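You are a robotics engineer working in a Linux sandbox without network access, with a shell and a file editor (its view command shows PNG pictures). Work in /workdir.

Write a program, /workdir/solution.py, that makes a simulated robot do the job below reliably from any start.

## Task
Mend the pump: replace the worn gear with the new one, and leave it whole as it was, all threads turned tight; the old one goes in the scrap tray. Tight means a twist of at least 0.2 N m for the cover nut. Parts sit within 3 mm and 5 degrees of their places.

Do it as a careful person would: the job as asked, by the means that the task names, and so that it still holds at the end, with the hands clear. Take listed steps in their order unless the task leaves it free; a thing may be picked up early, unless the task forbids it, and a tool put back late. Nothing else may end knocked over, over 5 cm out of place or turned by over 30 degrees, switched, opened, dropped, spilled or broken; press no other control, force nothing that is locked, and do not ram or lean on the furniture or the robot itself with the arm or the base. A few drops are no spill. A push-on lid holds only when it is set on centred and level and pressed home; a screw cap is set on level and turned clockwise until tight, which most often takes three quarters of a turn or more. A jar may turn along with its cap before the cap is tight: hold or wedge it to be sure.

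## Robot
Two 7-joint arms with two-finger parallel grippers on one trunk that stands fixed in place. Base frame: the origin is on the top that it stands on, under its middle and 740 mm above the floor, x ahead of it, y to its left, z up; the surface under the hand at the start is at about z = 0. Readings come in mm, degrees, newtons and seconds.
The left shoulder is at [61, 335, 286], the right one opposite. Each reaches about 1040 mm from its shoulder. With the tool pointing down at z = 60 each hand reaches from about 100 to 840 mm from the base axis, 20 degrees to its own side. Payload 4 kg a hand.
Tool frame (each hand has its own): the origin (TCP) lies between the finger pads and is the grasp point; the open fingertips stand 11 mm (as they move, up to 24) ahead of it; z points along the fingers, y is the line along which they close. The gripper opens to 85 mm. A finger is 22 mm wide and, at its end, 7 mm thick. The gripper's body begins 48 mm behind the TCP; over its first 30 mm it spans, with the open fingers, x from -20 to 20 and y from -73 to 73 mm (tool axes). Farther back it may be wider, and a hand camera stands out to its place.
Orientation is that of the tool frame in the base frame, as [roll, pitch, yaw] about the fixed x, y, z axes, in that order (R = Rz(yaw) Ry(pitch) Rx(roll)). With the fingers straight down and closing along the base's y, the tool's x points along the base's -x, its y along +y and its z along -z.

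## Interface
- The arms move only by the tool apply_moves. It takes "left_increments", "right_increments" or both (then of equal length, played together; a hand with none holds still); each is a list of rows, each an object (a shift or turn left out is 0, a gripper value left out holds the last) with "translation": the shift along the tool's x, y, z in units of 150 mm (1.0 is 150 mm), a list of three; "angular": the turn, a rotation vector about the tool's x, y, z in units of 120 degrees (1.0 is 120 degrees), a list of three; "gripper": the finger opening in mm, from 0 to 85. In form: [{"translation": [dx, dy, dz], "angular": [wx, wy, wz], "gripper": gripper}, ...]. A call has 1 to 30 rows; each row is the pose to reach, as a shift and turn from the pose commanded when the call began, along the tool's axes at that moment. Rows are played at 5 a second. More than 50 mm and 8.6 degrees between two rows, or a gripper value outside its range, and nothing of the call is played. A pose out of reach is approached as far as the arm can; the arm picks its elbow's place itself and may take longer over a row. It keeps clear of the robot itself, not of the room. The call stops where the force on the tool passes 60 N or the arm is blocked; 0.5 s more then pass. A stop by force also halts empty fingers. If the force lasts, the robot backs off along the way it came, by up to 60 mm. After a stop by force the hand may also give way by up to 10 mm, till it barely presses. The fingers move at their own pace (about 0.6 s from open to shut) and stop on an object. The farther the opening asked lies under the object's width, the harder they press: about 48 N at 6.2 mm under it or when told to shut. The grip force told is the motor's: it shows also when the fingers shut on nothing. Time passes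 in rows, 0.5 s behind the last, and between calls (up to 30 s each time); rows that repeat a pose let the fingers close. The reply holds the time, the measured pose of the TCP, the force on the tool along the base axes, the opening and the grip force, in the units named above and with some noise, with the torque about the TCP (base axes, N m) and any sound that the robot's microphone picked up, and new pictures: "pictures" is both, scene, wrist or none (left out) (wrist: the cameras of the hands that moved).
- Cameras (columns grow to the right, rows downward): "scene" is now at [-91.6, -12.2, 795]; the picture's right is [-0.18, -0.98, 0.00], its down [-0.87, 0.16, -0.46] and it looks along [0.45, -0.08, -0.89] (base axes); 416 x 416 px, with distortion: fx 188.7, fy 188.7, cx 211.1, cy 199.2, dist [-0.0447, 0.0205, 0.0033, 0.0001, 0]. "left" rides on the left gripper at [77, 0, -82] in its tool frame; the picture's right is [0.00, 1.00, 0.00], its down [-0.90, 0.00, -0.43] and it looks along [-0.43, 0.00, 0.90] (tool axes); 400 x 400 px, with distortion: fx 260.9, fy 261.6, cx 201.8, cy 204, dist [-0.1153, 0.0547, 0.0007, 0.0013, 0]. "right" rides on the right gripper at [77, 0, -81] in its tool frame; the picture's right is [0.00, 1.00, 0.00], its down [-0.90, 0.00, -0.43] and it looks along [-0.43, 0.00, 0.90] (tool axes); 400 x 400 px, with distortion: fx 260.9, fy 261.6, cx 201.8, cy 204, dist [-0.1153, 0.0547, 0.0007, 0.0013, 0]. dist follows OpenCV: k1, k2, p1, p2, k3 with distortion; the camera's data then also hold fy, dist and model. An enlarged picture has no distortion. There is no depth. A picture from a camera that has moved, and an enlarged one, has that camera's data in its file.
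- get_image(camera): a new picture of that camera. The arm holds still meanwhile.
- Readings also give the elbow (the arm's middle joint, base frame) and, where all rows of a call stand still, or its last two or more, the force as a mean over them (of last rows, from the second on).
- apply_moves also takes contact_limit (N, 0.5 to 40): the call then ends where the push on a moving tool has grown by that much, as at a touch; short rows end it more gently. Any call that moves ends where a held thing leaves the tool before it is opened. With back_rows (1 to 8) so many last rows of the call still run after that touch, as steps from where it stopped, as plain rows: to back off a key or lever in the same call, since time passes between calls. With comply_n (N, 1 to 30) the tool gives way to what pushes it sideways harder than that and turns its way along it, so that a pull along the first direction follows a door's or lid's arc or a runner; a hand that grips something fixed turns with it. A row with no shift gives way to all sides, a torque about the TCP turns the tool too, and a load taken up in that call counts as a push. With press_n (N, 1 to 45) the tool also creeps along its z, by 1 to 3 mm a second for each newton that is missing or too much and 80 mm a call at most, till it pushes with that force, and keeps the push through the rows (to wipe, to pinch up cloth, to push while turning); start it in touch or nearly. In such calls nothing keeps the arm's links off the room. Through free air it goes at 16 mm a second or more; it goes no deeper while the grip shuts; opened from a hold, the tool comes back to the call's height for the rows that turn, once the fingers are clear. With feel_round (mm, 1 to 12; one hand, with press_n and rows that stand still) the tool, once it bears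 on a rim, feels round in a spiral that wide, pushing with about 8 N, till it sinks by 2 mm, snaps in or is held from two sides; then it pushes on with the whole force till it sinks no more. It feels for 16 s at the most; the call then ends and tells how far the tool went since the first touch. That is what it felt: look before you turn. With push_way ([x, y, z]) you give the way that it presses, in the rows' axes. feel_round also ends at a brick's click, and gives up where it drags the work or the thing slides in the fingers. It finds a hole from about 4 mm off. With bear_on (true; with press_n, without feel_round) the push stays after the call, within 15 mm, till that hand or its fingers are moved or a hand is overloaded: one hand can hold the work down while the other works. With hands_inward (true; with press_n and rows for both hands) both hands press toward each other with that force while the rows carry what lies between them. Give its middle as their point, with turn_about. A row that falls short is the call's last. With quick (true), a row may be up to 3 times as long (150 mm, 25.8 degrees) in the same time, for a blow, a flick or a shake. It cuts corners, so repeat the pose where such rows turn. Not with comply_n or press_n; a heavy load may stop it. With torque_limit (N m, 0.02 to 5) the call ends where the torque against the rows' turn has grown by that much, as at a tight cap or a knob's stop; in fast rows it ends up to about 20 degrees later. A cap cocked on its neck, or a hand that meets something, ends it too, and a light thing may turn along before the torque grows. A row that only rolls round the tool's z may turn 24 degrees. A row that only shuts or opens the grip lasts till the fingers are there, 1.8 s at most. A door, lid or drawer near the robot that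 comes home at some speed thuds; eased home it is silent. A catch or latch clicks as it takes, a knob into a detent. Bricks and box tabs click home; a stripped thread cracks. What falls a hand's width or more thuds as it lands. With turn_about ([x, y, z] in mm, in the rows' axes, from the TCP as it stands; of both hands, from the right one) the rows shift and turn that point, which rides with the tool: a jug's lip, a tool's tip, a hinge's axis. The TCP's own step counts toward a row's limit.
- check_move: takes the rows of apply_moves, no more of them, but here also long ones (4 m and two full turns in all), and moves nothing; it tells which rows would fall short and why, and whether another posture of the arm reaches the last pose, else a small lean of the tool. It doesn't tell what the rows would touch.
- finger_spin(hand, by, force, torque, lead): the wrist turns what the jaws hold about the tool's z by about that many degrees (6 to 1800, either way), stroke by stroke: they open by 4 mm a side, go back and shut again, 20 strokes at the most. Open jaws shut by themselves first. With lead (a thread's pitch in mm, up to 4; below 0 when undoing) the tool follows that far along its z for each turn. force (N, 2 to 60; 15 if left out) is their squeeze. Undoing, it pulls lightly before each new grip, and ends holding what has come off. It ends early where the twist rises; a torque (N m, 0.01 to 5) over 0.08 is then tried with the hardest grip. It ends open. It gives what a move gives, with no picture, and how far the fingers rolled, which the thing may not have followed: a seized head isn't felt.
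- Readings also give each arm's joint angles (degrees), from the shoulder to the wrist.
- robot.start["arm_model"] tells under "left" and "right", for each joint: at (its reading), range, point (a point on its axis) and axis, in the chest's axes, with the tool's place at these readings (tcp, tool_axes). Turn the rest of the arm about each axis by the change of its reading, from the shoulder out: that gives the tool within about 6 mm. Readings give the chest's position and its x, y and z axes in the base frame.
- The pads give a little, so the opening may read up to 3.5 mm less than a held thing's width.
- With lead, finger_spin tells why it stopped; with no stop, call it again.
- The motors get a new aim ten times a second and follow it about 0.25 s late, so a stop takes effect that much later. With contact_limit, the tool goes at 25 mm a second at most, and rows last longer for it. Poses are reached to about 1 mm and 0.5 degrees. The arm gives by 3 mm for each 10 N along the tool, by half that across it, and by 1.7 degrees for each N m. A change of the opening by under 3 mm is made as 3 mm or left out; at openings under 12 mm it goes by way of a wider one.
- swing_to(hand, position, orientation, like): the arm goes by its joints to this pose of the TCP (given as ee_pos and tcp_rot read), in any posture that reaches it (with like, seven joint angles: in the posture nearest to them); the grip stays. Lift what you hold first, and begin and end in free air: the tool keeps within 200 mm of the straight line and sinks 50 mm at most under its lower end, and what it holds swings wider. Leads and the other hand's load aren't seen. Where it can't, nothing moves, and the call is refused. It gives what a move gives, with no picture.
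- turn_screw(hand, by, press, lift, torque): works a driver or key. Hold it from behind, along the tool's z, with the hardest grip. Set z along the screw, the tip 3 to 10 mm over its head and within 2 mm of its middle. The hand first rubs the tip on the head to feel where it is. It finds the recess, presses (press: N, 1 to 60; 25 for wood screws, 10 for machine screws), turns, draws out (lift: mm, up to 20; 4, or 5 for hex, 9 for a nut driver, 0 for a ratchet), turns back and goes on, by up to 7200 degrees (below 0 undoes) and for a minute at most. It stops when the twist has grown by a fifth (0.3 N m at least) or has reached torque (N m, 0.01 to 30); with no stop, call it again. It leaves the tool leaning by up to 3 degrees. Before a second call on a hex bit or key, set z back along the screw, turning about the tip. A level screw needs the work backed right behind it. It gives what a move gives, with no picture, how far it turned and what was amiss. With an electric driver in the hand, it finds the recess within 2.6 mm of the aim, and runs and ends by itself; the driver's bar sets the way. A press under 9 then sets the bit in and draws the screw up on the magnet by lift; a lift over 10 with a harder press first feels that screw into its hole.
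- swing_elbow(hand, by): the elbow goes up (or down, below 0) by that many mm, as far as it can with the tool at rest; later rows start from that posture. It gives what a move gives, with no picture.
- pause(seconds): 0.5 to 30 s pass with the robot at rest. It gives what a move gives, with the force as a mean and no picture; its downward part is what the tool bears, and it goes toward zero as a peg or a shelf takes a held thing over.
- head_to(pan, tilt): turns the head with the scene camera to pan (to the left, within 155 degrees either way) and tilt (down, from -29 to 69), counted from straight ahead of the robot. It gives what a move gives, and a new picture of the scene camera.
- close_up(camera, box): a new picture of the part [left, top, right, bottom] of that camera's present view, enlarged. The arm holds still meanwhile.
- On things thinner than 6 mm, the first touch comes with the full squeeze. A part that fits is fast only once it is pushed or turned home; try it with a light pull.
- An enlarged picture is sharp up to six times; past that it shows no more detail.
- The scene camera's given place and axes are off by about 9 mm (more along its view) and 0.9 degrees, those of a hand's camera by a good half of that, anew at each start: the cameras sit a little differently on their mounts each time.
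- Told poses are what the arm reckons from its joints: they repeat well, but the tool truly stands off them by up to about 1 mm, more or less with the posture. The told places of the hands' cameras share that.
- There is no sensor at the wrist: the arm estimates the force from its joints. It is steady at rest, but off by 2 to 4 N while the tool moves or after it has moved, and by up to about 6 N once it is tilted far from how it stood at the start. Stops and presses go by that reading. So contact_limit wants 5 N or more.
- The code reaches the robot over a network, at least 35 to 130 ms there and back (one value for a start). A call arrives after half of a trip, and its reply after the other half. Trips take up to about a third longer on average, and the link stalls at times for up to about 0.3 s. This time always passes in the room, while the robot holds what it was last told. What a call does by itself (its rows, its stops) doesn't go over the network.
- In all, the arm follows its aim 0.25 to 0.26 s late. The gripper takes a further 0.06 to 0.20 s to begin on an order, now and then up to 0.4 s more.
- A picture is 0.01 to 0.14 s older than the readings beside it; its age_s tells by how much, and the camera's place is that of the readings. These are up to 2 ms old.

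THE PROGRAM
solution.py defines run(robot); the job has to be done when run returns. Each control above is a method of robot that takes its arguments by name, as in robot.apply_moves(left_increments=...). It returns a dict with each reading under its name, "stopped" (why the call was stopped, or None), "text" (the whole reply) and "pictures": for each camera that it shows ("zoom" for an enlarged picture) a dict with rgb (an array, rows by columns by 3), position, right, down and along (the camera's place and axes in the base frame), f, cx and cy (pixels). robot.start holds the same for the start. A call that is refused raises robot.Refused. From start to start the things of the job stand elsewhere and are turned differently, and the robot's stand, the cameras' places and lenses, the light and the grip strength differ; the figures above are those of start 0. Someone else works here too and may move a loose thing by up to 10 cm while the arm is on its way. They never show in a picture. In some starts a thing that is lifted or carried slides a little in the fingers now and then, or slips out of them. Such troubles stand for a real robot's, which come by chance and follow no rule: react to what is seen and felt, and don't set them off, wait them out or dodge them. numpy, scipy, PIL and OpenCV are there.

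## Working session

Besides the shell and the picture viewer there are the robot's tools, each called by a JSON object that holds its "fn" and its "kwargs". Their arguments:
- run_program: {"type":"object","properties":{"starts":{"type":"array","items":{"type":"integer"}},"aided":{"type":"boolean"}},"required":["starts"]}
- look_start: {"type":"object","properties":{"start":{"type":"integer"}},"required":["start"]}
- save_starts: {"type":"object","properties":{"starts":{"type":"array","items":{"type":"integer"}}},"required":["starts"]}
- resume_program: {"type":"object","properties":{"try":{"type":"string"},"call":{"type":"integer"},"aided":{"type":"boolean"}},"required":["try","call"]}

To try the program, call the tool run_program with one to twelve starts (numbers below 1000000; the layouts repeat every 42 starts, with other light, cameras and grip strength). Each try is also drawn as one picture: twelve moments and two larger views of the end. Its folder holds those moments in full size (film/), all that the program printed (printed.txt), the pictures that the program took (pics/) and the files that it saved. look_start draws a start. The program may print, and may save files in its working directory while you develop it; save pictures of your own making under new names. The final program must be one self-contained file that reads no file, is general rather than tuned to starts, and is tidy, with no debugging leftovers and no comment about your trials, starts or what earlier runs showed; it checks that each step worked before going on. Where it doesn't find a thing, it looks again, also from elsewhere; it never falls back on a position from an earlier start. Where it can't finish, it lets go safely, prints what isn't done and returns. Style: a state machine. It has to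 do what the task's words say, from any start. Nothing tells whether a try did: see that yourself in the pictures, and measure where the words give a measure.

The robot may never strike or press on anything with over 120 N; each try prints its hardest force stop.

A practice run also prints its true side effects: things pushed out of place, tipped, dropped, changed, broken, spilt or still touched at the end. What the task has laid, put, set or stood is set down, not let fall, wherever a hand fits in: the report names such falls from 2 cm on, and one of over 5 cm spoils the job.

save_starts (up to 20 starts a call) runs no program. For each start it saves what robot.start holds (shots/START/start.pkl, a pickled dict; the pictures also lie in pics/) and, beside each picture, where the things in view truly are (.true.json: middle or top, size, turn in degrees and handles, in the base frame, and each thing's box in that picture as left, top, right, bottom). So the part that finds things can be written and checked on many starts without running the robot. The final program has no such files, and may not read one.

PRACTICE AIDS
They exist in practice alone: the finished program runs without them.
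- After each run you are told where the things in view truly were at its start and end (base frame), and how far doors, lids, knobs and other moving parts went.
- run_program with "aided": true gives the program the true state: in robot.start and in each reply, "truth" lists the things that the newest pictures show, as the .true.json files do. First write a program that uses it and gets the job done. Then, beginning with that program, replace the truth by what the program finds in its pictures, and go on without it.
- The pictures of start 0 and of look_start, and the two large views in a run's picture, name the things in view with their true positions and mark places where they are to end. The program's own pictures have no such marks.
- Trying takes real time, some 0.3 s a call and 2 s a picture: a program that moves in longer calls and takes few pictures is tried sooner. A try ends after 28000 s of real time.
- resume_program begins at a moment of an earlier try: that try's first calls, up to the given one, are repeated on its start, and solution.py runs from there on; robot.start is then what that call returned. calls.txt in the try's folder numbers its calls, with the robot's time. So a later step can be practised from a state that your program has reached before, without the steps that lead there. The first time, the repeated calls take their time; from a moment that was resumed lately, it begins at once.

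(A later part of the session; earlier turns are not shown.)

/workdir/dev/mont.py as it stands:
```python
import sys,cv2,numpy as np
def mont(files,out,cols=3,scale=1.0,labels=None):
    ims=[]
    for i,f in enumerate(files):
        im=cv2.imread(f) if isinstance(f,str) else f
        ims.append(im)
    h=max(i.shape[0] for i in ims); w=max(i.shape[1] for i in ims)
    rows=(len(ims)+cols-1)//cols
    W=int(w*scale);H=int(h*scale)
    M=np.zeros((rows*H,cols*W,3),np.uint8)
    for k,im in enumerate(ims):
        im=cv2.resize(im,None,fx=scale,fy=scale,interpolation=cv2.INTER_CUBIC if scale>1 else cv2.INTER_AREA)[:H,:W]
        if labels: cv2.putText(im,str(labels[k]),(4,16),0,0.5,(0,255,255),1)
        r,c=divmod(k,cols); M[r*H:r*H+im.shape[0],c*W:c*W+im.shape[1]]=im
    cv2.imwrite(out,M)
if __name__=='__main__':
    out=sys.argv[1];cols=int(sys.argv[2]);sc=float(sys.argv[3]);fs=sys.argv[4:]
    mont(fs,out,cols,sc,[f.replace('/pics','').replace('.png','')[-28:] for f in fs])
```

View /workdir/dev/m.png

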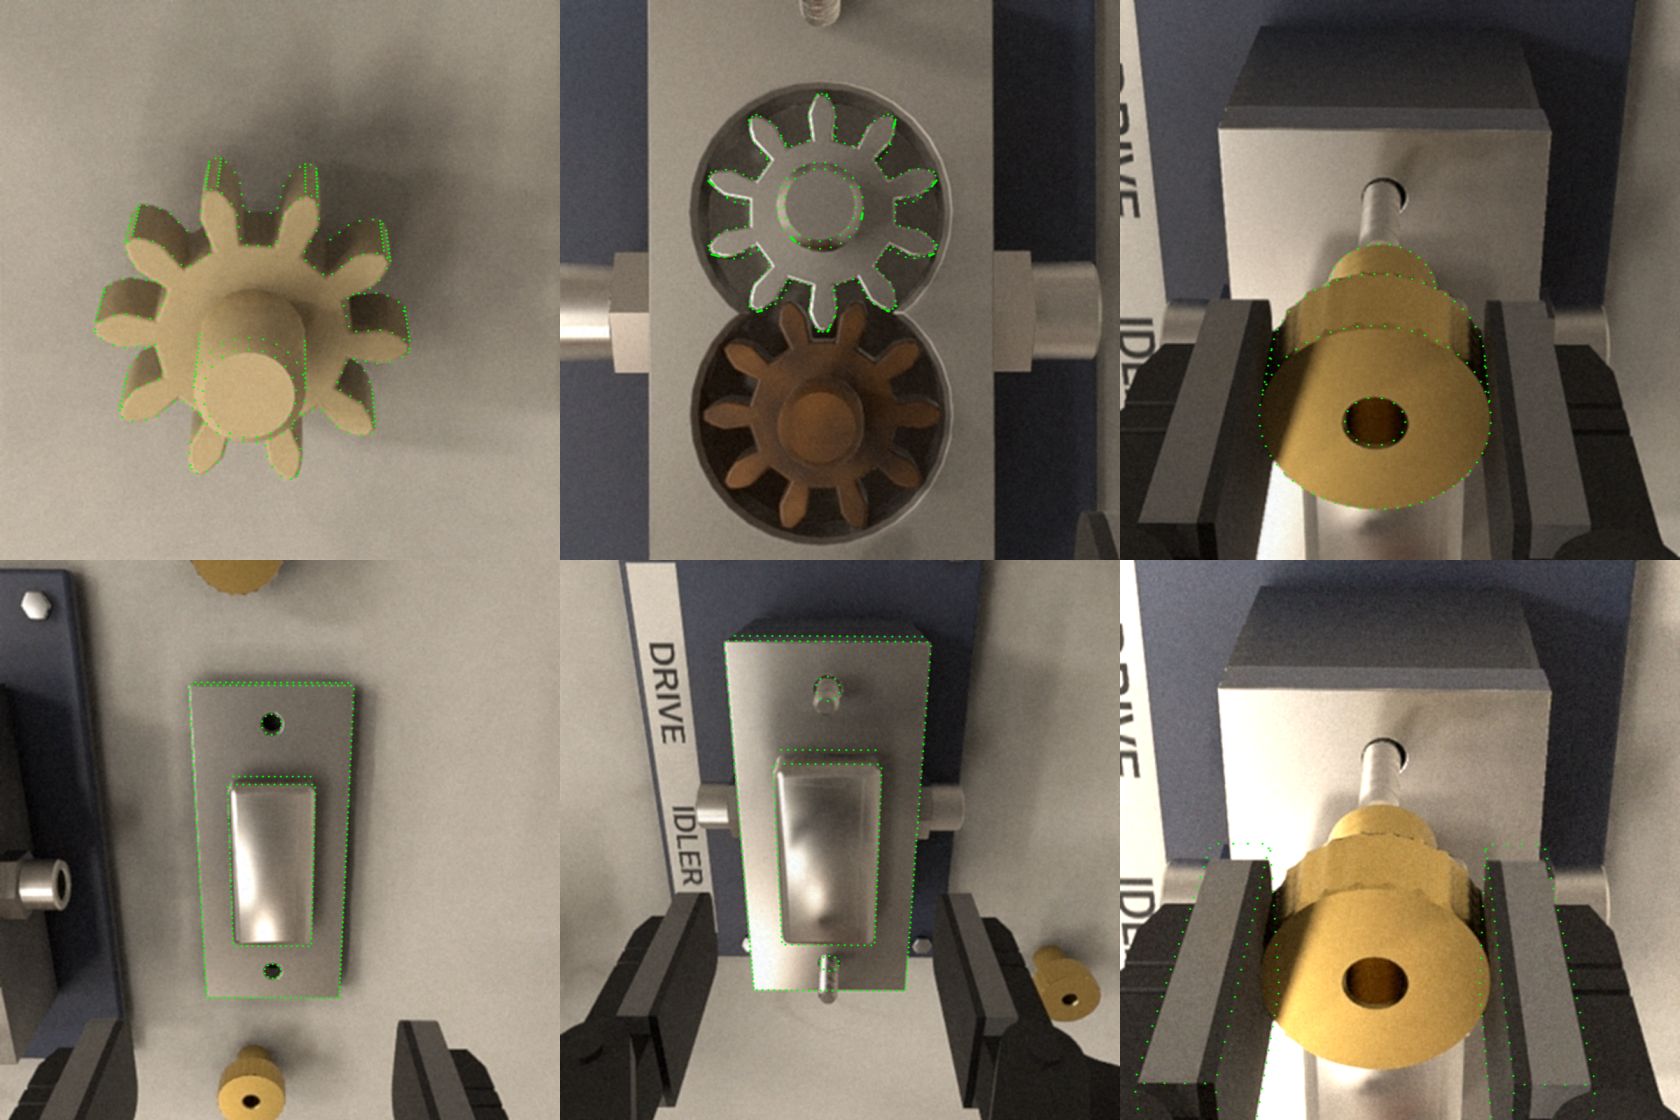

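```bash
cd /workdir && ls . src dev runs && cat src/a_geom.py
```

```text
.:
dev
pics
runs
shots
solution.py
src
start0

dev:
base.py
cal0.pkl
kin.py
lib.py
listing.py
m.png
m1.py
m2.py
m3.py
mont.py
mot.py
show.py
t1.py

runs:
002_start1
005_start0
006_start0
007_start0
008_start0
009_start0
010_start0
011_start0
012_start0
012_start1
012_start10
013_start0

src:
a_geom.py
c_view.py
import itertools

import cv2
import numpy as np
from scipy.spatial.transform import Rotation

# ---------------------------------------------------------------------------
# Geometry. Lengths are in mm, angles in degrees; a pose is a 4 x 4 matrix.
# ---------------------------------------------------------------------------

UP = np.array([0.0, 0.0, 1.0])


def norm(v):
    return float(np.linalg.norm(v))


def wrap(angle, period=360.0):
    return (angle + period / 2) % period - period / 2


def bearing(v):
    return float(np.degrees(np.arctan2(v[1], v[0])))


def angle_between(a, b):
    return float(np.degrees(np.arctan2(norm(np.cross(a, b)), np.dot(a, b))))


def shift(x=0.0, y=0.0, z=0.0):
    pose = np.eye(4)
    pose[:3, 3] = x, y, z
    return pose


def turn(x=0.0, y=0.0, z=0.0):
    """The pose that turns by a rotation vector."""
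    pose = np.eye(4)
    pose[:3, :3] = cv2.Rodrigues(np.radians([x, y, z]))[0]
    return pose


def turn_of(pose):
    return Rotation.from_matrix(pose[:3, :3]).as_rotvec(degrees=True)


def turn_onto(a, b):
    """The least turn that brings direction a onto direction b."""
    axis = np.cross(a, b)
    if norm(axis) < 1e-9:
        axis = np.array([1.0, 0.0, 0.0])
    return turn(*(axis / norm(axis) * angle_between(a, b)))


def inverse(pose):
    return np.linalg.inv(pose)


def place(pose, points):
    return np.asarray(points, float) @ pose[:3, :3].T + pose[:3, 3]


def spot(pose):
    return pose[:3, 3].copy()


def yaw_of(pose):
    return bearing(pose[:3, 0])


def tilt_of(pose):
    return angle_between(pose[:3, 2], UP)


def flat_pose(x, y, yaw, z=0.0):
    return shift(x, y, z) @ turn(z=yaw)


def circle(radius, x=0.0, y=0.0, corners=24):
    angles = np.arange(corners) * 2 * np.pi / corners
    return np.c_[x + radius * np.cos(angles), y + radius * np.sin(angles)]


def rectangle(x0, x1, y0, y1):
    return np.array([[x0, y0], [x1, y0], [x1, y1], [x0, y1]], float)


def at_height(points, z):
    return np.c_[points, np.full(len(points), float(z))]


class Solid:
    """A convex prism, kept as its corners and as the planes that bound it."""

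    def __init__(self, corners, normals, offsets):
        self.corners, self.normals, self.offsets = corners, normals, offsets

    @classmethod
    def prism(cls, outline, z0, z1):
        sides = np.roll(outline, -1, 0) - outline
        normals = np.c_[sides[:, 1], -sides[:, 0]] / np.linalg.norm(sides, axis=1)[:, None]
        return cls(np.r_[at_height(outline, z0), at_height(outline, z1)],
                   np.r_[at_height(normals, 0), [UP, -UP]],
                   np.r_[(normals * outline).sum(1), z1, -z0])

    def moved(self, pose):
        normals = self.normals @ pose[:3, :3].T
        return Solid(place(pose, self.corners), normals, self.offsets + normals @ pose[:3, 3])

    def distance(self, points):
        """How far each point lies outside at the least; below 0 inside."""
        return (points @ self.normals.T - self.offsets).max(-1)

    def hides(self, points, eye, skin=0.15):
        """Which points cannot be seen from the eye."""
        height = points @ self.normals.T - self.offsets + skin
        slope = (eye - points) @ self.normals.T
        slope[np.abs(slope) < 1e-9] = 1e-9
        crossing = -height / slope
        enter = np.where(slope < 0, crossing, 0).max(1).clip(0)
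        leave = np.where(slope > 0, crossing, 1).min(1).clip(None, 1)
        return enter < leave


class Shape:
    """A thing's solid parts and the edges by which it is known in a picture."""

    def __init__(self, spacing):
        self.spacing = spacing
        self.solids, self.barrels = [], []
        self.points, self.tangents = np.zeros((0, 3)), np.zeros((0, 3))

    def edge(self, a, b):
        a, b = np.asarray(a, float), np.asarray(b, float)
        count = max(1, round(norm(b - a) / self.spacing))
        steps = (np.arange(count)[:, None] + 0.5) / count
        self.points = np.r_[self.points, a + (b - a) * steps]
        self.tangents = np.r_[self.tangents, np.tile((b - a) / norm(b - a), (count, 1))]

    def outline(self, corners, z):
        for a, b in zip(corners, np.roll(corners, -1, 0)):
            self.edge([*a, z], [*b, z])

    def ring(self, radius, z, x=0.0, y=0.0):
        count = max(10, round(2 * np.pi * radius / self.spacing))
        unit = circle(1.0, corners=count)
        self.points = np.r_[self.points, at_height(unit * radius + [x, y], z)]
        self.tangents = np.r_[self.tangents, at_height(unit[:, ::-1] * [-1, 1], 0)]

    def block(self, corners, z0, z1, edges=()):
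        self.solids.append(Solid.prism(corners, z0, z1))
        for z in edges:
            self.outline(corners, z)

    def cylinder(self, radius, z0, z1, x=0.0, y=0.0, edges=()):
        self.solids.append(Solid.prism(circle(radius, x, y), z0, z1))
        if edges:
            self.barrels.append((np.array([x, y]), radius, z0, z1))
        for z in edges:
            self.ring(radius, z, x, y)

    def add(self, other, pose):
        """Adds another shape that stands upright at a pose."""
        self.solids += other.solids_at(pose)
        self.points = np.r_[self.points, place(pose, other.points)]
        self.tangents = np.r_[self.tangents, other.tangents @ pose[:3, :3].T]
        self.barrels += [(place(pose, [*middle, 0])[:2], radius, z0 + pose[2, 3], z1 + pose[2, 3])
                         for middle, radius, z0, z1 in other.barrels]
        return self

    def solids_at(self, pose):
        return [solid.moved(pose) for solid in self.solids]

    def corners_at(self, pose):
        return place(pose, np.concatenate([solid.corners for solid in self.solids]))

    def seen_edges(self, pose, eye, others=()):
        """Edge points and their tangents, in the shape's frame, that an eye can see."""
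        own_eye = place(inverse(pose), eye)
        points, tangents = [self.points], [self.tangents]
        for middle, radius, z0, z1 in self.barrels:
            way = own_eye[:2] - middle
            if norm(way) > 1.5 * radius:
                spread = np.degrees(np.arccos(radius / norm(way)))
                for angle in np.radians(bearing(way) + np.array([spread, -spread])):
                    side = middle + radius * np.array([np.cos(angle), np.sin(angle)])
                    for z in np.arange(z0 + 1, z1 - 0.5, self.spacing):
                        points.append([[*side, z]])
                        tangents.append([UP])
        points, tangents = np.concatenate(points), np.concatenate(tangents)
        seen = np.ones(len(points), bool)
        for solid in self.solids:
            seen &= ~solid.hides(points, own_eye)
        for solid in others:
            seen &= ~solid.hides(place(pose, points), eye, skin=-0.7)
        return points[seen], tangents[seen]
```

```bash
cd /workdir && cat src/c_view.py && cat dev/lib.py && cat dev/kin.py
```

```text
# ---------------------------------------------------------------------------
# Pictures
# ---------------------------------------------------------------------------

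def told_pose(picture):
    """The camera's pose as the robot tells it: x right, y down, z along the view."""
    pose = shift(*picture["position"])
    axes = np.stack([picture["right"], picture["down"], picture["along"]], 1)
    pose[:3, :3] = Rotation.from_matrix(axes).as_matrix()
    return pose


class Lens:
    def __init__(self, picture):
        self.focal = np.array([picture["f"], picture.get("fy", picture["f"])], float)
        self.centre = np.array([picture["cx"], picture["cy"]], float)
        self.dist = np.array(picture.get("dist", np.zeros(5)), float)
        self.size = np.array(picture["rgb"].shape[1::-1])

    def project(self, points):
        """Pixels of points given in the camera's frame."""
        depth = np.maximum(points[..., 2], 1.0)
        x, y = points[..., 0] / depth, points[..., 1] / depth
        if self.dist.any():
            k1, k2, p1, p2, k3 = self.dist
            r2 = np.minimum(x * x + y * y, 4.0)
            gain = 1 + r2 * (k1 + r2 * (k2 + r2 * k3))
            x, y = (x * gain + 2 * p1 * x * y + p2 * (r2 + 2 * x * x),
                    y * gain + 2 * p2 * x * y + p1 * (r2 + 2 * y * y))
        return np.stack([x, y], -1) * self.focal + self.centre

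    def ray(self, pixel):
        way = np.r_[(pixel - self.centre) / self.focal, 1.0]
        for _ in range(8):
            way[:2] += (pixel - self.project(way * 100)) / self.focal
        return way / norm(way)

    def shows(self, pixels, margin=2):
        return ((pixels >= margin) & (pixels <= self.size - 1 - margin)).all(-1)


def sample(image, pixels):
    """The image's values at these pixels; 0 outside."""
    flat = np.asarray(pixels, np.float32).reshape(-1, 2)
    count, width = len(flat), 1024
    grid = np.r_[flat, np.zeros((-count % width or width, 2), np.float32)].reshape(-1, width, 2)
    values = cv2.remap(image, grid, None, cv2.INTER_LINEAR, borderMode=cv2.BORDER_CONSTANT)
    values = values.reshape(grid.size // 2, *image.shape[2:])[:count]
    return values.reshape(pixels.shape[:-1] + image.shape[2:])


def ramp(values, low, high):
    return np.clip((values - low) / (high - low), 0, 1).astype(np.float32)


def log_colours(rgb, blur):
    """Brightness, yellowness and redness; the last two do not change in a shadow."""
    logs = np.log(cv2.GaussianBlur(rgb.astype(np.float32), (0, 0), blur) + 8)
    red, green, blue = np.moveaxis(logs, 2, 0)
    return np.dstack([(red + green + blue) / 3, (red + green) / 2 - blue, red - green])


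class View:
    """A picture with its camera's pose. Colours are counted from the table's."""

    def __init__(self, picture, correction, table_colour, hand=()):
        self.rgb = picture["rgb"]
        self.lens = Lens(picture)
        self.told = told_pose(picture)
        self.hand = list(hand)
        self.correct(correction)
        self.smooth = cv2.GaussianBlur(self.rgb.astype(np.float32), (0, 0), 0.8)
        self.level = cv2.GaussianBlur(self.smooth.mean(2), (0, 0), 6) + 30
        self.light, self.yellow, self.red = cv2.split(log_colours(self.rgb, 1.0) - np.float32(table_colour))

    def correct(self, correction):
        self.pose = self.told @ correction
        self.into_camera = inverse(self.pose)
        self.eye = spot(self.pose)

    def project(self, points):
        return self.lens.project(place(self.into_camera, points))

    def ray(self, pixel):
        return self.pose[:3, :3] @ self.lens.ray(np.asarray(pixel, float))

    def on_level(self, pixel, z):
        way = self.ray(pixel)
        return self.eye + way * (z - self.eye[2]) / min(way[2], -1e-3)

    def pixels_per_mm(self, point):
        return self.lens.focal[0] / max(place(self.into_camera, point)[2], 1.0)

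    def silhouette(self, solids):
        mask = np.zeros(self.light.shape, np.uint8)
        for solid in solids:
            pixels = np.clip(self.project(solid.corners), -2000, 2000)
            hull = cv2.convexHull(np.round(pixels * 16).astype(np.int32))
            cv2.fillConvexPoly(mask, hull, 1, shift=4)
        return mask

    def crossings(self, points, tangents):
        """For edge points: their pixels, and the direction across each edge."""
        pixels = self.project(points)
        along = self.project(points + 0.5 * tangents) - pixels
        along /= np.linalg.norm(along, axis=-1, keepdims=True) + 1e-9
        return pixels, along[..., ::-1] * [-1, 1]

    def contrast(self, pixels, across, step=1.0):
        """How much the colour changes across an edge at these pixels."""
        change = sample(self.smooth, pixels + step * across) - sample(self.smooth, pixels - step * across)
        grey = change.mean(-1, keepdims=True)
        size = np.sqrt((grey ** 2).sum(-1) + 1.5 * ((change - grey) ** 2).sum(-1))
        return size / np.maximum(sample(self.level, pixels), 30) * self.lens.shows(pixels)

    def nearest_edges(self, pixels, across, reach):
        """The offset to the likeliest edge across each pixel, and its strength from 0 to 1."""
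        offsets = np.arange(-np.ceil(reach) - 1, np.ceil(reach) + 1.1, 0.5)
        line = pixels[:, None] + across[:, None] * offsets[:, None]
        along = across[:, None, ::-1] * [1.0, -1.0]
        profile = sum(self.contrast(line + k * along, across[:, None]) for k in (-1.5, 0, 1.5)) / 3
        middle, before, after = profile[:, 1:-1], profile[:, :-2], profile[:, 2:]
        strength = 1 - np.exp(-np.maximum(middle - 0.015, 0) / 0.08)
        peaks = (middle >= before) & (middle > after)
        merit = peaks * strength * (1 + middle) * np.exp(-0.5 * (offsets[1:-1] / (0.6 * reach)) ** 2)
        best = (np.arange(len(pixels)), merit.argmax(1))
        bend = before[best] - 2 * middle[best] + after[best]
        fine = 0.25 * (before[best] - after[best]) / np.minimum(bend, -1e-6)
        return offsets[1:-1][best[1]] + fine.clip(-0.5, 0.5), strength[best] * peaks[best]


def fit_edges(shape, views, pose_for, start, spread, reaches, others=()):
    """Adjusts numbers till the shape's edges lie on edges of the pictures.

    pose_for(numbers, view) gives the shape's pose; spread is how far each number may be
    expected to lie from its start; reaches is how far edges are sought, in mm, round by round.
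    Returns the numbers and the share of the visible edges that was found.
    """
    start, spread = np.array(start, float), np.array(spread, float)
    numbers, share = start.copy(), 0.0
    for reach in reaches:
        slopes, misses, weights, found = [], [], [], []
        for view in views:
            pose = pose_for(numbers, view)
            points, tangents = shape.seen_edges(pose, view.eye, [*view.hand, *others])
            pixels, across = view.crossings(place(pose, points), tangents @ pose[:3, :3].T)
            inside = view.lens.shows(pixels, 4)
            if inside.sum() < 8:
                continue
            points, pixels, across = points[inside], pixels[inside], across[inside]
            reach_px = max(2.0, reach * view.pixels_per_mm(place(pose, points).mean(0)))
            miss, strength = view.nearest_edges(pixels, across, reach_px)
            slope = [((view.project(place(pose_for(numbers + 0.01 * step, view), points)) - pixels)
                      * across).sum(1) / 0.01 for step in np.eye(len(numbers))]
            slopes.append(np.stack(slope, 1) / reach_px)
            misses.append(miss / reach_px)
            weights.append(strength)
            found.append(ramp(strength, 0.1, 0.4) * (np.abs(miss) < 0.6 * reach_px))
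        if not slopes:
            return numbers, 0.0
        slopes, misses, weights = np.concatenate(slopes), np.concatenate(misses), np.concatenate(weights)
        step = np.zeros(len(numbers))
        for width in (1.0, 0.5, 0.25, 0.25):
            trust = weights / (1 + ((misses - slopes @ step) / width) ** 2) ** 2
            step = np.linalg.solve((slopes.T * trust) @ slopes + np.diag(spread ** -2.0),
                                   (slopes.T * trust) @ misses + (start - numbers) / spread ** 2)
        numbers += step
        share = float(np.concatenate(found).mean())
    return numbers, share


def nudge(numbers):
    """The pose for three shifts and three turns."""
    return shift(*numbers[:3]) @ turn(*numbers[3:6])
import glob,pickle,sys,json
sys.path.insert(0,'/workdir/dev')
from mont import mont
for f in sorted(glob.glob('/workdir/src/*.py')):
    exec(compile(open(f).read(),f,'exec'))
np.set_printoptions(precision=2,suppress=True,linewidth=170)
def draw(view,shape,pose,scale=2,img=None,col=(0,255,0),others=(),gain=1.0):
    if img is None: img=cv2.resize(np.clip(view.rgb[...,::-1]*gain,0,255).astype(np.uint8),None,fx=scale,fy=scale,interpolation=cv2.INTER_CUBIC)
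    p,t=shape.seen_edges(pose,view.eye,[*view.hand,*others])
    for u in (view.project(place(pose,p))+0.5)*scale-0.5:
        if abs(u).max()<5000: cv2.circle(img,tuple(int(v) for v in np.round(u*16)),14,col,-1,cv2.LINE_AA,4)
    return img
def rectify(view,pose,x0,x1,y0,y1,z,res):
    xs=np.arange(x0,x1,res); ys=np.arange(y1,y0,-res); X,Y=np.meshgrid(xs,ys)
    P=place(pose,np.dstack([X,Y,np.full_like(X,z,dtype=float)]))
    return sample(np.ascontiguousarray(view.rgb[...,::-1]),view.project(P))
def tool_of(l):
    T=np.eye(4); T[:3,3]=l[2][0]; T[:3,:3]=l[2][1]; return T
def fit_dims(items,start,spread,reaches):
    """items: list of (view, f) with f(numbers)->(shape,pose)"""
    start=np.array(start,float); spread=np.array(spread,float); n=start.copy()
    for reach in reaches:
        S=[];M=[];W=[]
        for view,f in items:
            s,pose=f(n); pts,tan=s.seen_edges(pose,view.eye,view.hand)
            px,ac=view.crossings(place(pose,pts),tan@pose[:3,:3].T); ins=view.lens.shows(px,4)
            ppm=view.pixels_per_mm(place(pose,pts).mean(0)); rp=max(2.0,reach*ppm)
            miss,st=view.nearest_edges(px,ac,rp); cols=[]
            for e in np.eye(len(n)):
                for h in(1e-4,-1e-4,1e-6):
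                    s2,p2=f(n+h*e)
                    if s2 is s: q=pts
                    else: q=s2.seen_edges(p2,view.eye,view.hand)[0] if (len(s2.points)!=len(s.points) or not np.array_equal(s2.points,s.points) or str(s2.barrels)!=str(s.barrels)) else pts
                    if len(q)==len(pts): break
                cols.append(((view.project(place(p2,q))-px)*ac).sum(1)/h if len(q)==len(pts) else 0*miss)
            S.append(np.stack(cols,1)/rp);M.append(miss/rp);W.append(st*ins)
        S,M,W=map(np.concatenate,(S,M,W)); step=np.zeros(len(n))
        for w in(1,.5,.25,.25):
            t=W/(1+((M-S@step)/w)**2)**2
            H=(S.T*t)@S+np.diag(spread**-2.); step=np.linalg.solve(H,(S.T*t)@M+(start-n)/spread**2)
        n+=step
    return n
import numpy as np
from scipy.spatial.transform import Rotation as Rot

FLIP = np.diag([1.0, -1.0, -1.0])
UP = np.array([0.0, 0.0, 1.0])

def rotvec(v):
    v = np.radians(np.asarray(v, float)); a = np.linalg.norm(v)
    if a < 1e-12: return np.eye(3)
    k = v / a; K = np.array([[0, -k[2], k[1]], [k[2], 0, -k[0]], [-k[1], k[0], 0]])
    return np.eye(3) + np.sin(a) * K + (1 - np.cos(a)) * K @ K
def as_rotvec(R): return Rot.from_matrix(R).as_rotvec(degrees=True)
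def rot_z(a): return rotvec([0, 0, a])
def wrap(a, period=360.0): return (a + period / 2) % period - period / 2
def tool_axes(heading, pitch=0.0):
    """Fingers down, camera toward heading; pitch>0 swings the fingers toward the camera's side (camera rises)."""
    return rot_z(heading) @ FLIP @ rotvec([0, pitch, 0])
def split(R):
    z = R[:, 2]; ax = np.cross(-UP, z); s = np.linalg.norm(ax)
    lean = ax / s * np.degrees(np.arctan2(s, -z[2])) if s > 1e-9 else np.zeros(3)
    x = rotvec(-lean) @ R[:, 0]
    return lean, np.degrees(np.arctan2(x[1], x[0]))

class Chain:
    def __init__(s, m, chest):
        s.at = np.array(m['at']); s.range = np.array(m['range'])
        s.point = np.array(m['point']) + chest; s.axis = np.array(m['axis']); s.axis /= np.linalg.norm(s.axis, axis=1)[:, None]
        s.tcp = np.array(m['tcp']) + chest; s.R = Rot.from_matrix(np.array(m['tool_axes']).T).as_matrix()
    def fk(s, q):
        R = np.eye(3); t = np.zeros(3); P = []; A = []
        for i in range(7):
            P.append(R @ s.point[i] + t); A.append(R @ s.axis[i])
            Q = rotvec(s.axis[i] * (q[i] - s.at[i]))
            t = t + R @ (s.point[i] - Q @ s.point[i]); R = R @ Q
        return R @ s.tcp + t, R @ s.R, np.array(P), np.array(A)
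    def ik(s, p, R, q, iters=30, pull=0.0):
        q = np.array(q, float)
        for _ in range(iters):
            p0, R0, P, A = s.fk(q)
            e = np.r_[(p - p0) / 300, np.radians(as_rotvec(R @ R0.T))]
            J = np.vstack([np.cross(A, p0 - P).T / 300, A.T])
            Ji = J.T @ np.linalg.inv(J @ J.T + 1e-4 * np.eye(6))
            d = np.degrees(Ji @ e)
            if pull:
                g = np.zeros(7); g[2] = -q[2]
                d += pull * (g - Ji @ J @ g)
            q += d * min(1, 20 / max(np.abs(d).max(), 1e-9))
            if np.abs(d).max() < 0.02: break
        p0, R0, _, _ = s.fk(q)
        return q, np.linalg.norm(p - p0) + 5 * np.linalg.norm(as_rotvec(R @ R0.T))
```

```bash
cd /workdir && cat dev/mot.py && cat dev/listing.py && cat dev/show.py && cat dev/m3.py
```

```text
import cv2, time, pickle
def project(pic, P):
    P=np.atleast_2d(P)-pic['position']
    x=P@pic['right']/(P@pic['along']); y=P@pic['down']/(P@pic['along'])
    d=pic.get('dist')
    if d is not None and len(d):
        k1,k2,p1,p2,k3=d; r2=x*x+y*y; g=1+k1*r2+k2*r2*r2+k3*r2**3
        x,y=x*g+2*p1*x*y+p2*(r2+2*x*x), y*g+p1*(r2+2*y*y)+2*p2*x*y
    return np.stack([pic['f']*x+pic['cx'], pic.get('fy',pic['f'])*y+pic['cy']],-1)
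CAM=np.array([77,0,-82.]); CAL=np.array([-0.43,0,0.903])
def look_pose(P,heading,pitch,dist):
    R=tool_axes(heading,pitch)
    return np.array(P,float)-R@CAL*dist-R@CAM, R
class Rig:
    def __init__(s, robot):
        s.r=robot; s.last=robot.start; s.log=[]
        if 'left_ee_pos' not in s.last: s.call('pause',seconds=0.5)
    def call(s,name,**k):
        r=getattr(s.r,name)(**k)
        if 'left_ee_pos' in r: s.last=r
        if 'truth' in r: s.truth=r['truth']
        return r
    def tr(s,n): print('   T',[(t['name'],t.get('centre'),t['yaw'],t.get('tilt')) for t in s.truth if n in t['name']])
    def save(s): pickle.dump(s.log,open('log.pkl','wb'))
class Arm:
    def __init__(s,rig,h): s.rig=rig; s.h=h; s.sign=1 if h=='right' else -1; s.base=np.array([60,-330*s.sign,0.]); s.aim=s.pose()
    def get(s,k): return s.rig.last[s.h+'_'+k]
    def pose(s): return np.array(s.get('ee_pos'),float), Rot.from_euler('xyz',s.get('tcp_rot'),degrees=True).as_matrix()
    def az(s,p): return np.degrees(np.arctan2(*(np.array(p)-s.base)[1::-1]))
    def play(s,poses,grips=None,**k):
        p0,R0=s.aim; rows=[]
        for i,(p,R) in enumerate(poses):
            row={'translation':(R0.T@(p-p0)/150).tolist(),'angular':(as_rotvec(R0.T@R)/120).tolist()}
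            if grips is not None and grips[i] is not None: row['gripper']=grips[i]
            rows.append(row)
        r=s.rig.call('apply_moves',**{s.h+'_increments':rows},**k)
        s.aim=poses[-1]
        if r['stopped'] or 'out of reach' in r['text']: s.brief('!!'); s.aim=s.pose()
        return r
    def move(s,p,R=None,grip=None,step=45,free=True,**k):
        if free: s.aim=s.pose()
        p=np.array(p,float); p0,R0=s.aim
        if R is None: R=R0
        l0,h0=split(R0); l1,h1=split(R)
        j=s.sign*s.get('joint angles')[6]-wrap(s.az(p)-s.az(p0))
        dh=wrap(j+h1-h0)-j
        n=int(max(1,np.ceil(np.linalg.norm(p-p0)/step),np.ceil(np.hypot(dh,np.linalg.norm(l1-l0))/8)))
        poses=[(p0+(p-p0)*t, rotvec(l0+(l1-l0)*t)@rot_z(h0+dh*t)@FLIP) for t in np.arange(1,n+1)/n]
        for i in range(0,n,30):
            r=s.play(poses[i:i+30],[grip]*30,**k)
        return r
    def settle(s,p,R=None,n=3):
        for _ in range(n):
            s.move(p,R); e=s.pose()[0]-p
            if np.linalg.norm(e)<0.25: break
        print('   settle',_,e.round(2))
    def grip(s,g): return s.rig.call('apply_moves',**{s.h+'_increments':[{'gripper':g}]})
    def pic(s,tag=''):
        s.view=s.rig.call('get_image',camera=s.h)['pictures'][s.h]; s.rig.log.append((tag,s.view,s.pose(),s.get('finger_gap'),s.rig.truth if hasattr(s.rig,'truth') else None)); return s.view
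    def zoom(s,P,half,tag=''):
        u,v=project(s.view,np.array(P,float))[0]
        z=s.rig.call('close_up',camera=s.h,box=[int(u-half),int(v-half),int(u+half),int(v+half)])['pictures']['zoom']
        s.rig.log.append((tag,z,s.pose(),s.get('finger_gap'),s.rig.truth if hasattr(s.rig,'truth') else None)); return z
    def brief(s,tag=''):
        r=s.rig.last; p,R=s.pose(); l,hd=split(R)
        ex=[l for l in r['text'].split('\n') if not l.startswith(('chest','head','left_','right_','left joints','right joints','truth','clock'))]
        print(tag,'t%.0f'%r['clock'],p,'hd%.1f'%hd,l[:2].round(1),'F',r.get(s.h+'_mean force',s.get('contact_force')),'T',s.get('ft_torque')[2],'gap',s.get('finger_gap'),s.get('finger_force'),'j',np.round(s.get('joint angles')).astype(int),*ex)
    def roll(s,by,rise=0,**k):
        p,R=s.aim; n=int(np.ceil(abs(by)/23.5))
        return s.play([(p-R[:,2]*rise*i/n,R@rot_z(-by*i/n)) for i in range(1,n+1)],**k)
    def shift(s,d,n=1,**k):
        p,R=s.aim
        return s.play([(p+np.array(d)*i/n,R) for i in range(1,n+1)],**k)
import json,pickle,glob
for s in range(44):
    d=pickle.load(open(f'shots/{s}/start.pkl','rb'))
    th={}
    for c in ['scene','left','right']:
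        for t in json.load(open(f'shots/{s}/pics/000_{c}.true.json'))['things']:
            p=t.get('centre') or t.get('top')
            th[(t['name'],tuple(p))]=t
    print('==',s,'L',d['left_ee_pos'],d['left_tcp_rot'],'R',d['right_ee_pos'],d['right_tcp_rot'],'head',d['head pan, tilt'],'chest',d['chest position'])
    for (n,p),t in sorted(th.items()):
        if 'top' in t: continue
        print('    ',n,p,t['size'],t['yaw'],t.get('tilt'),t.get('foot_top_z'), [k for k in t if k not in('name','centre','size','yaw','tilt','foot_top_z','box')] or '')
import sys,pickle,cv2,numpy as np
sys.path.insert(0,'dev')
from mont import mont
L=pickle.load(open(sys.argv[1]+'/log.pkl','rb'))
if len(sys.argv)==2:
    print([(i,l[0],'z' if 'dist' not in l[1] else '') for i,l in enumerate(L)])
else:
    idx=[int(i) for i in sys.argv[4:]]
    mont([L[i][1]['rgb'][...,::-1].copy() for i in idx],'dev/m.png',int(sys.argv[2]),float(sys.argv[3]),[f'{i} {L[i][0]}' for i in idx])
exec(open('dev/lib.py').read())
import functools
L=pickle.load(open('runs/013_start0/log.pkl','rb')); L2=pickle.load(open('runs/012_start0/log.pkl','rb'))
cam=pickle.load(open('dev/cal0.pkl','rb'))
V=lambda l:View(l[1],cam,[0,0,0])
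out=[]
@functools.lru_cache(200)
def gear(d):
    R,r0,rm,w0,wm,wt,z0,z1,rs,zt=d
    s=Shape(1.5)
    s.cylinder(rs,0,z0,edges=[1]); s.cylinder(r0,z0,z1); s.cylinder(rs,z1,zt-1,edges=[zt-1]); s.ring(rs-1,zt)
    t=np.array([[r0-.3,-w0],[rm,-wm],[R,-wt],[R,wt],[rm,wm],[r0-.3,w0]])
    for k in range(10):
        Q=turn(z=36*k)[:2,:2]; c=t@Q.T; s.block(c,z0,z1)
        nx=(t@turn(z=36*k+36)[:2,:2].T)[0]
        for z in(z0,z1):
            cc=np.r_[c,[nx]]
            for a,b in zip(cc[:-1],cc[1:]): s.edge([*a,z],[*b,z])
        for i in(2,3): s.edge([*c[i],z0],[*c[i],z1])
    return s
d=[17.8,10.7,14.5,1.5,2.1,.6,11.5,25,6,43]
def pic(f):
    j=json.load(open(f+'.json')); j['rgb']=cv2.imread(f+'.png')[...,::-1].copy(); return j
v1=V(L[18]); v2=V(L2[11]); v3=V(L2[13])
it=[(v1,lambda n:(gear(tuple(n[:10])),flat_pose(189+n[10],233+n[11],177+n[12]))),
    (v2,lambda n:(gear(tuple(n[:10])),flat_pose(213+n[13],105.3+n[14],-90,25.6))),(v3,lambda n:(gear(tuple(n[:10])),flat_pose(213+n[15],105.3+n[16],-90,25.6)))]
n=fit_dims(it,d+[0]*7,[1]*6+[3,3,.3,.3]+[1,1,2,1,1,1,1],[2,2,1.5,1,1,.7,.5,.5]); print(n)
out+=[draw(v,*f(n)) for v,f in it[:2]]
@functools.lru_cache(200)
def nut(d):
    R,zh,rn,rh,zt=d
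    s=Shape(1.5); s.cylinder(rn,0,zh,edges=[0]); s.cylinder(R,zh,zt,edges=[zh,zt]); s.ring(rh,zt); return s
d=[13.3,16,7,3.3,27]
it=[(V(L[29]),lambda n:(nut(tuple(n[:5])),flat_pose(314+n[5],186+n[6],0))),(V(L[31]),lambda n:(nut(tuple(n[:5])),flat_pose(213.6+n[7],136+n[8],0,86.5+n[9]))),
 (V(L2[1]),lambda n:(nut(tuple(n[:5])),flat_pose(213+n[10],136+n[11],0,59.8))),(V(L2[1]),lambda n:(nut(tuple(n[:5])),flat_pose(213+n[10],44+n[11],0,59.8)))]
n=fit_dims(it,d+[0]*7,[1,3,1,1,.3]+[1]*7,[2,2,1.5,1,1,.7,.5,.5]); print(n)
out+=[draw(v,*f(n)) for v,f in it[1:2]]
@functools.lru_cache(200)
def cover(d):
    z1,bx,by,rh,zt=d
    s=Shape(2); s.block(rectangle(-58,58,-26,26),0,z1,[0,z1]); s.block(rectangle(-bx,bx,-by,by),z1,zt-2,[z1,zt-2])
    for x in(-46,46): s.ring(rh,z1,x)
    return s
d=[9,29,14,3.5,22]
it=[(V(L[26]),lambda n:(cover(tuple(n[:5])),flat_pose(323+n[5],90+n[6],-90+n[7]))),(V(L2[7]),lambda n:(cover(tuple(n[:5])),flat_pose(213+n[8],90+n[9],-90,50.8)))]
n=fit_dims(it,d+[0]*5,[1,3,1,1,.3]+[1]*5,[2,2,1.5,1,1,.7,.5,.5]); print(n)
out+=[draw(v,*f(n)) for v,f in it]
# fingers
def pads(gap,tip):
    s=Shape(2)
    s.block(rectangle(-11,11,gap/2,gap/2+7),tip-37.5,tip,[tip-37.5,tip]); s.block(rectangle(-11,11,-gap/2-7,-gap/2),tip-37.5,tip,[tip-37.5,tip])
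    for y in(gap/2,gap/2+7):
        for sg in(1,-1):
            for x in(11,-11): s.edge([x,sg*y,tip-37.5],[x,sg*y,tip])
    return s
for l in (L[3],L[31],L[20],L2[7],L[0],L[4],L[16],L[27]):
    v=V(l); T=tool_of(l); print(l[0],l[3],'cam in tool',spot(inverse(T)@v.pose),end=' ')
    f=lambda n:(pads(n[0],n[1]),T@shift(n[2],n[3]))
    n=fit_dims([(v,f)],[l[3],24 if l[3]<30 else 21,0,0],[3,5,.3,2],[5,4,3,2,1,1,.7]); print(n)
    if l is L[31]: out.append(draw(v,*f(n),gain=1.5))
mont(out,'dev/m.png',3,0.7)
```

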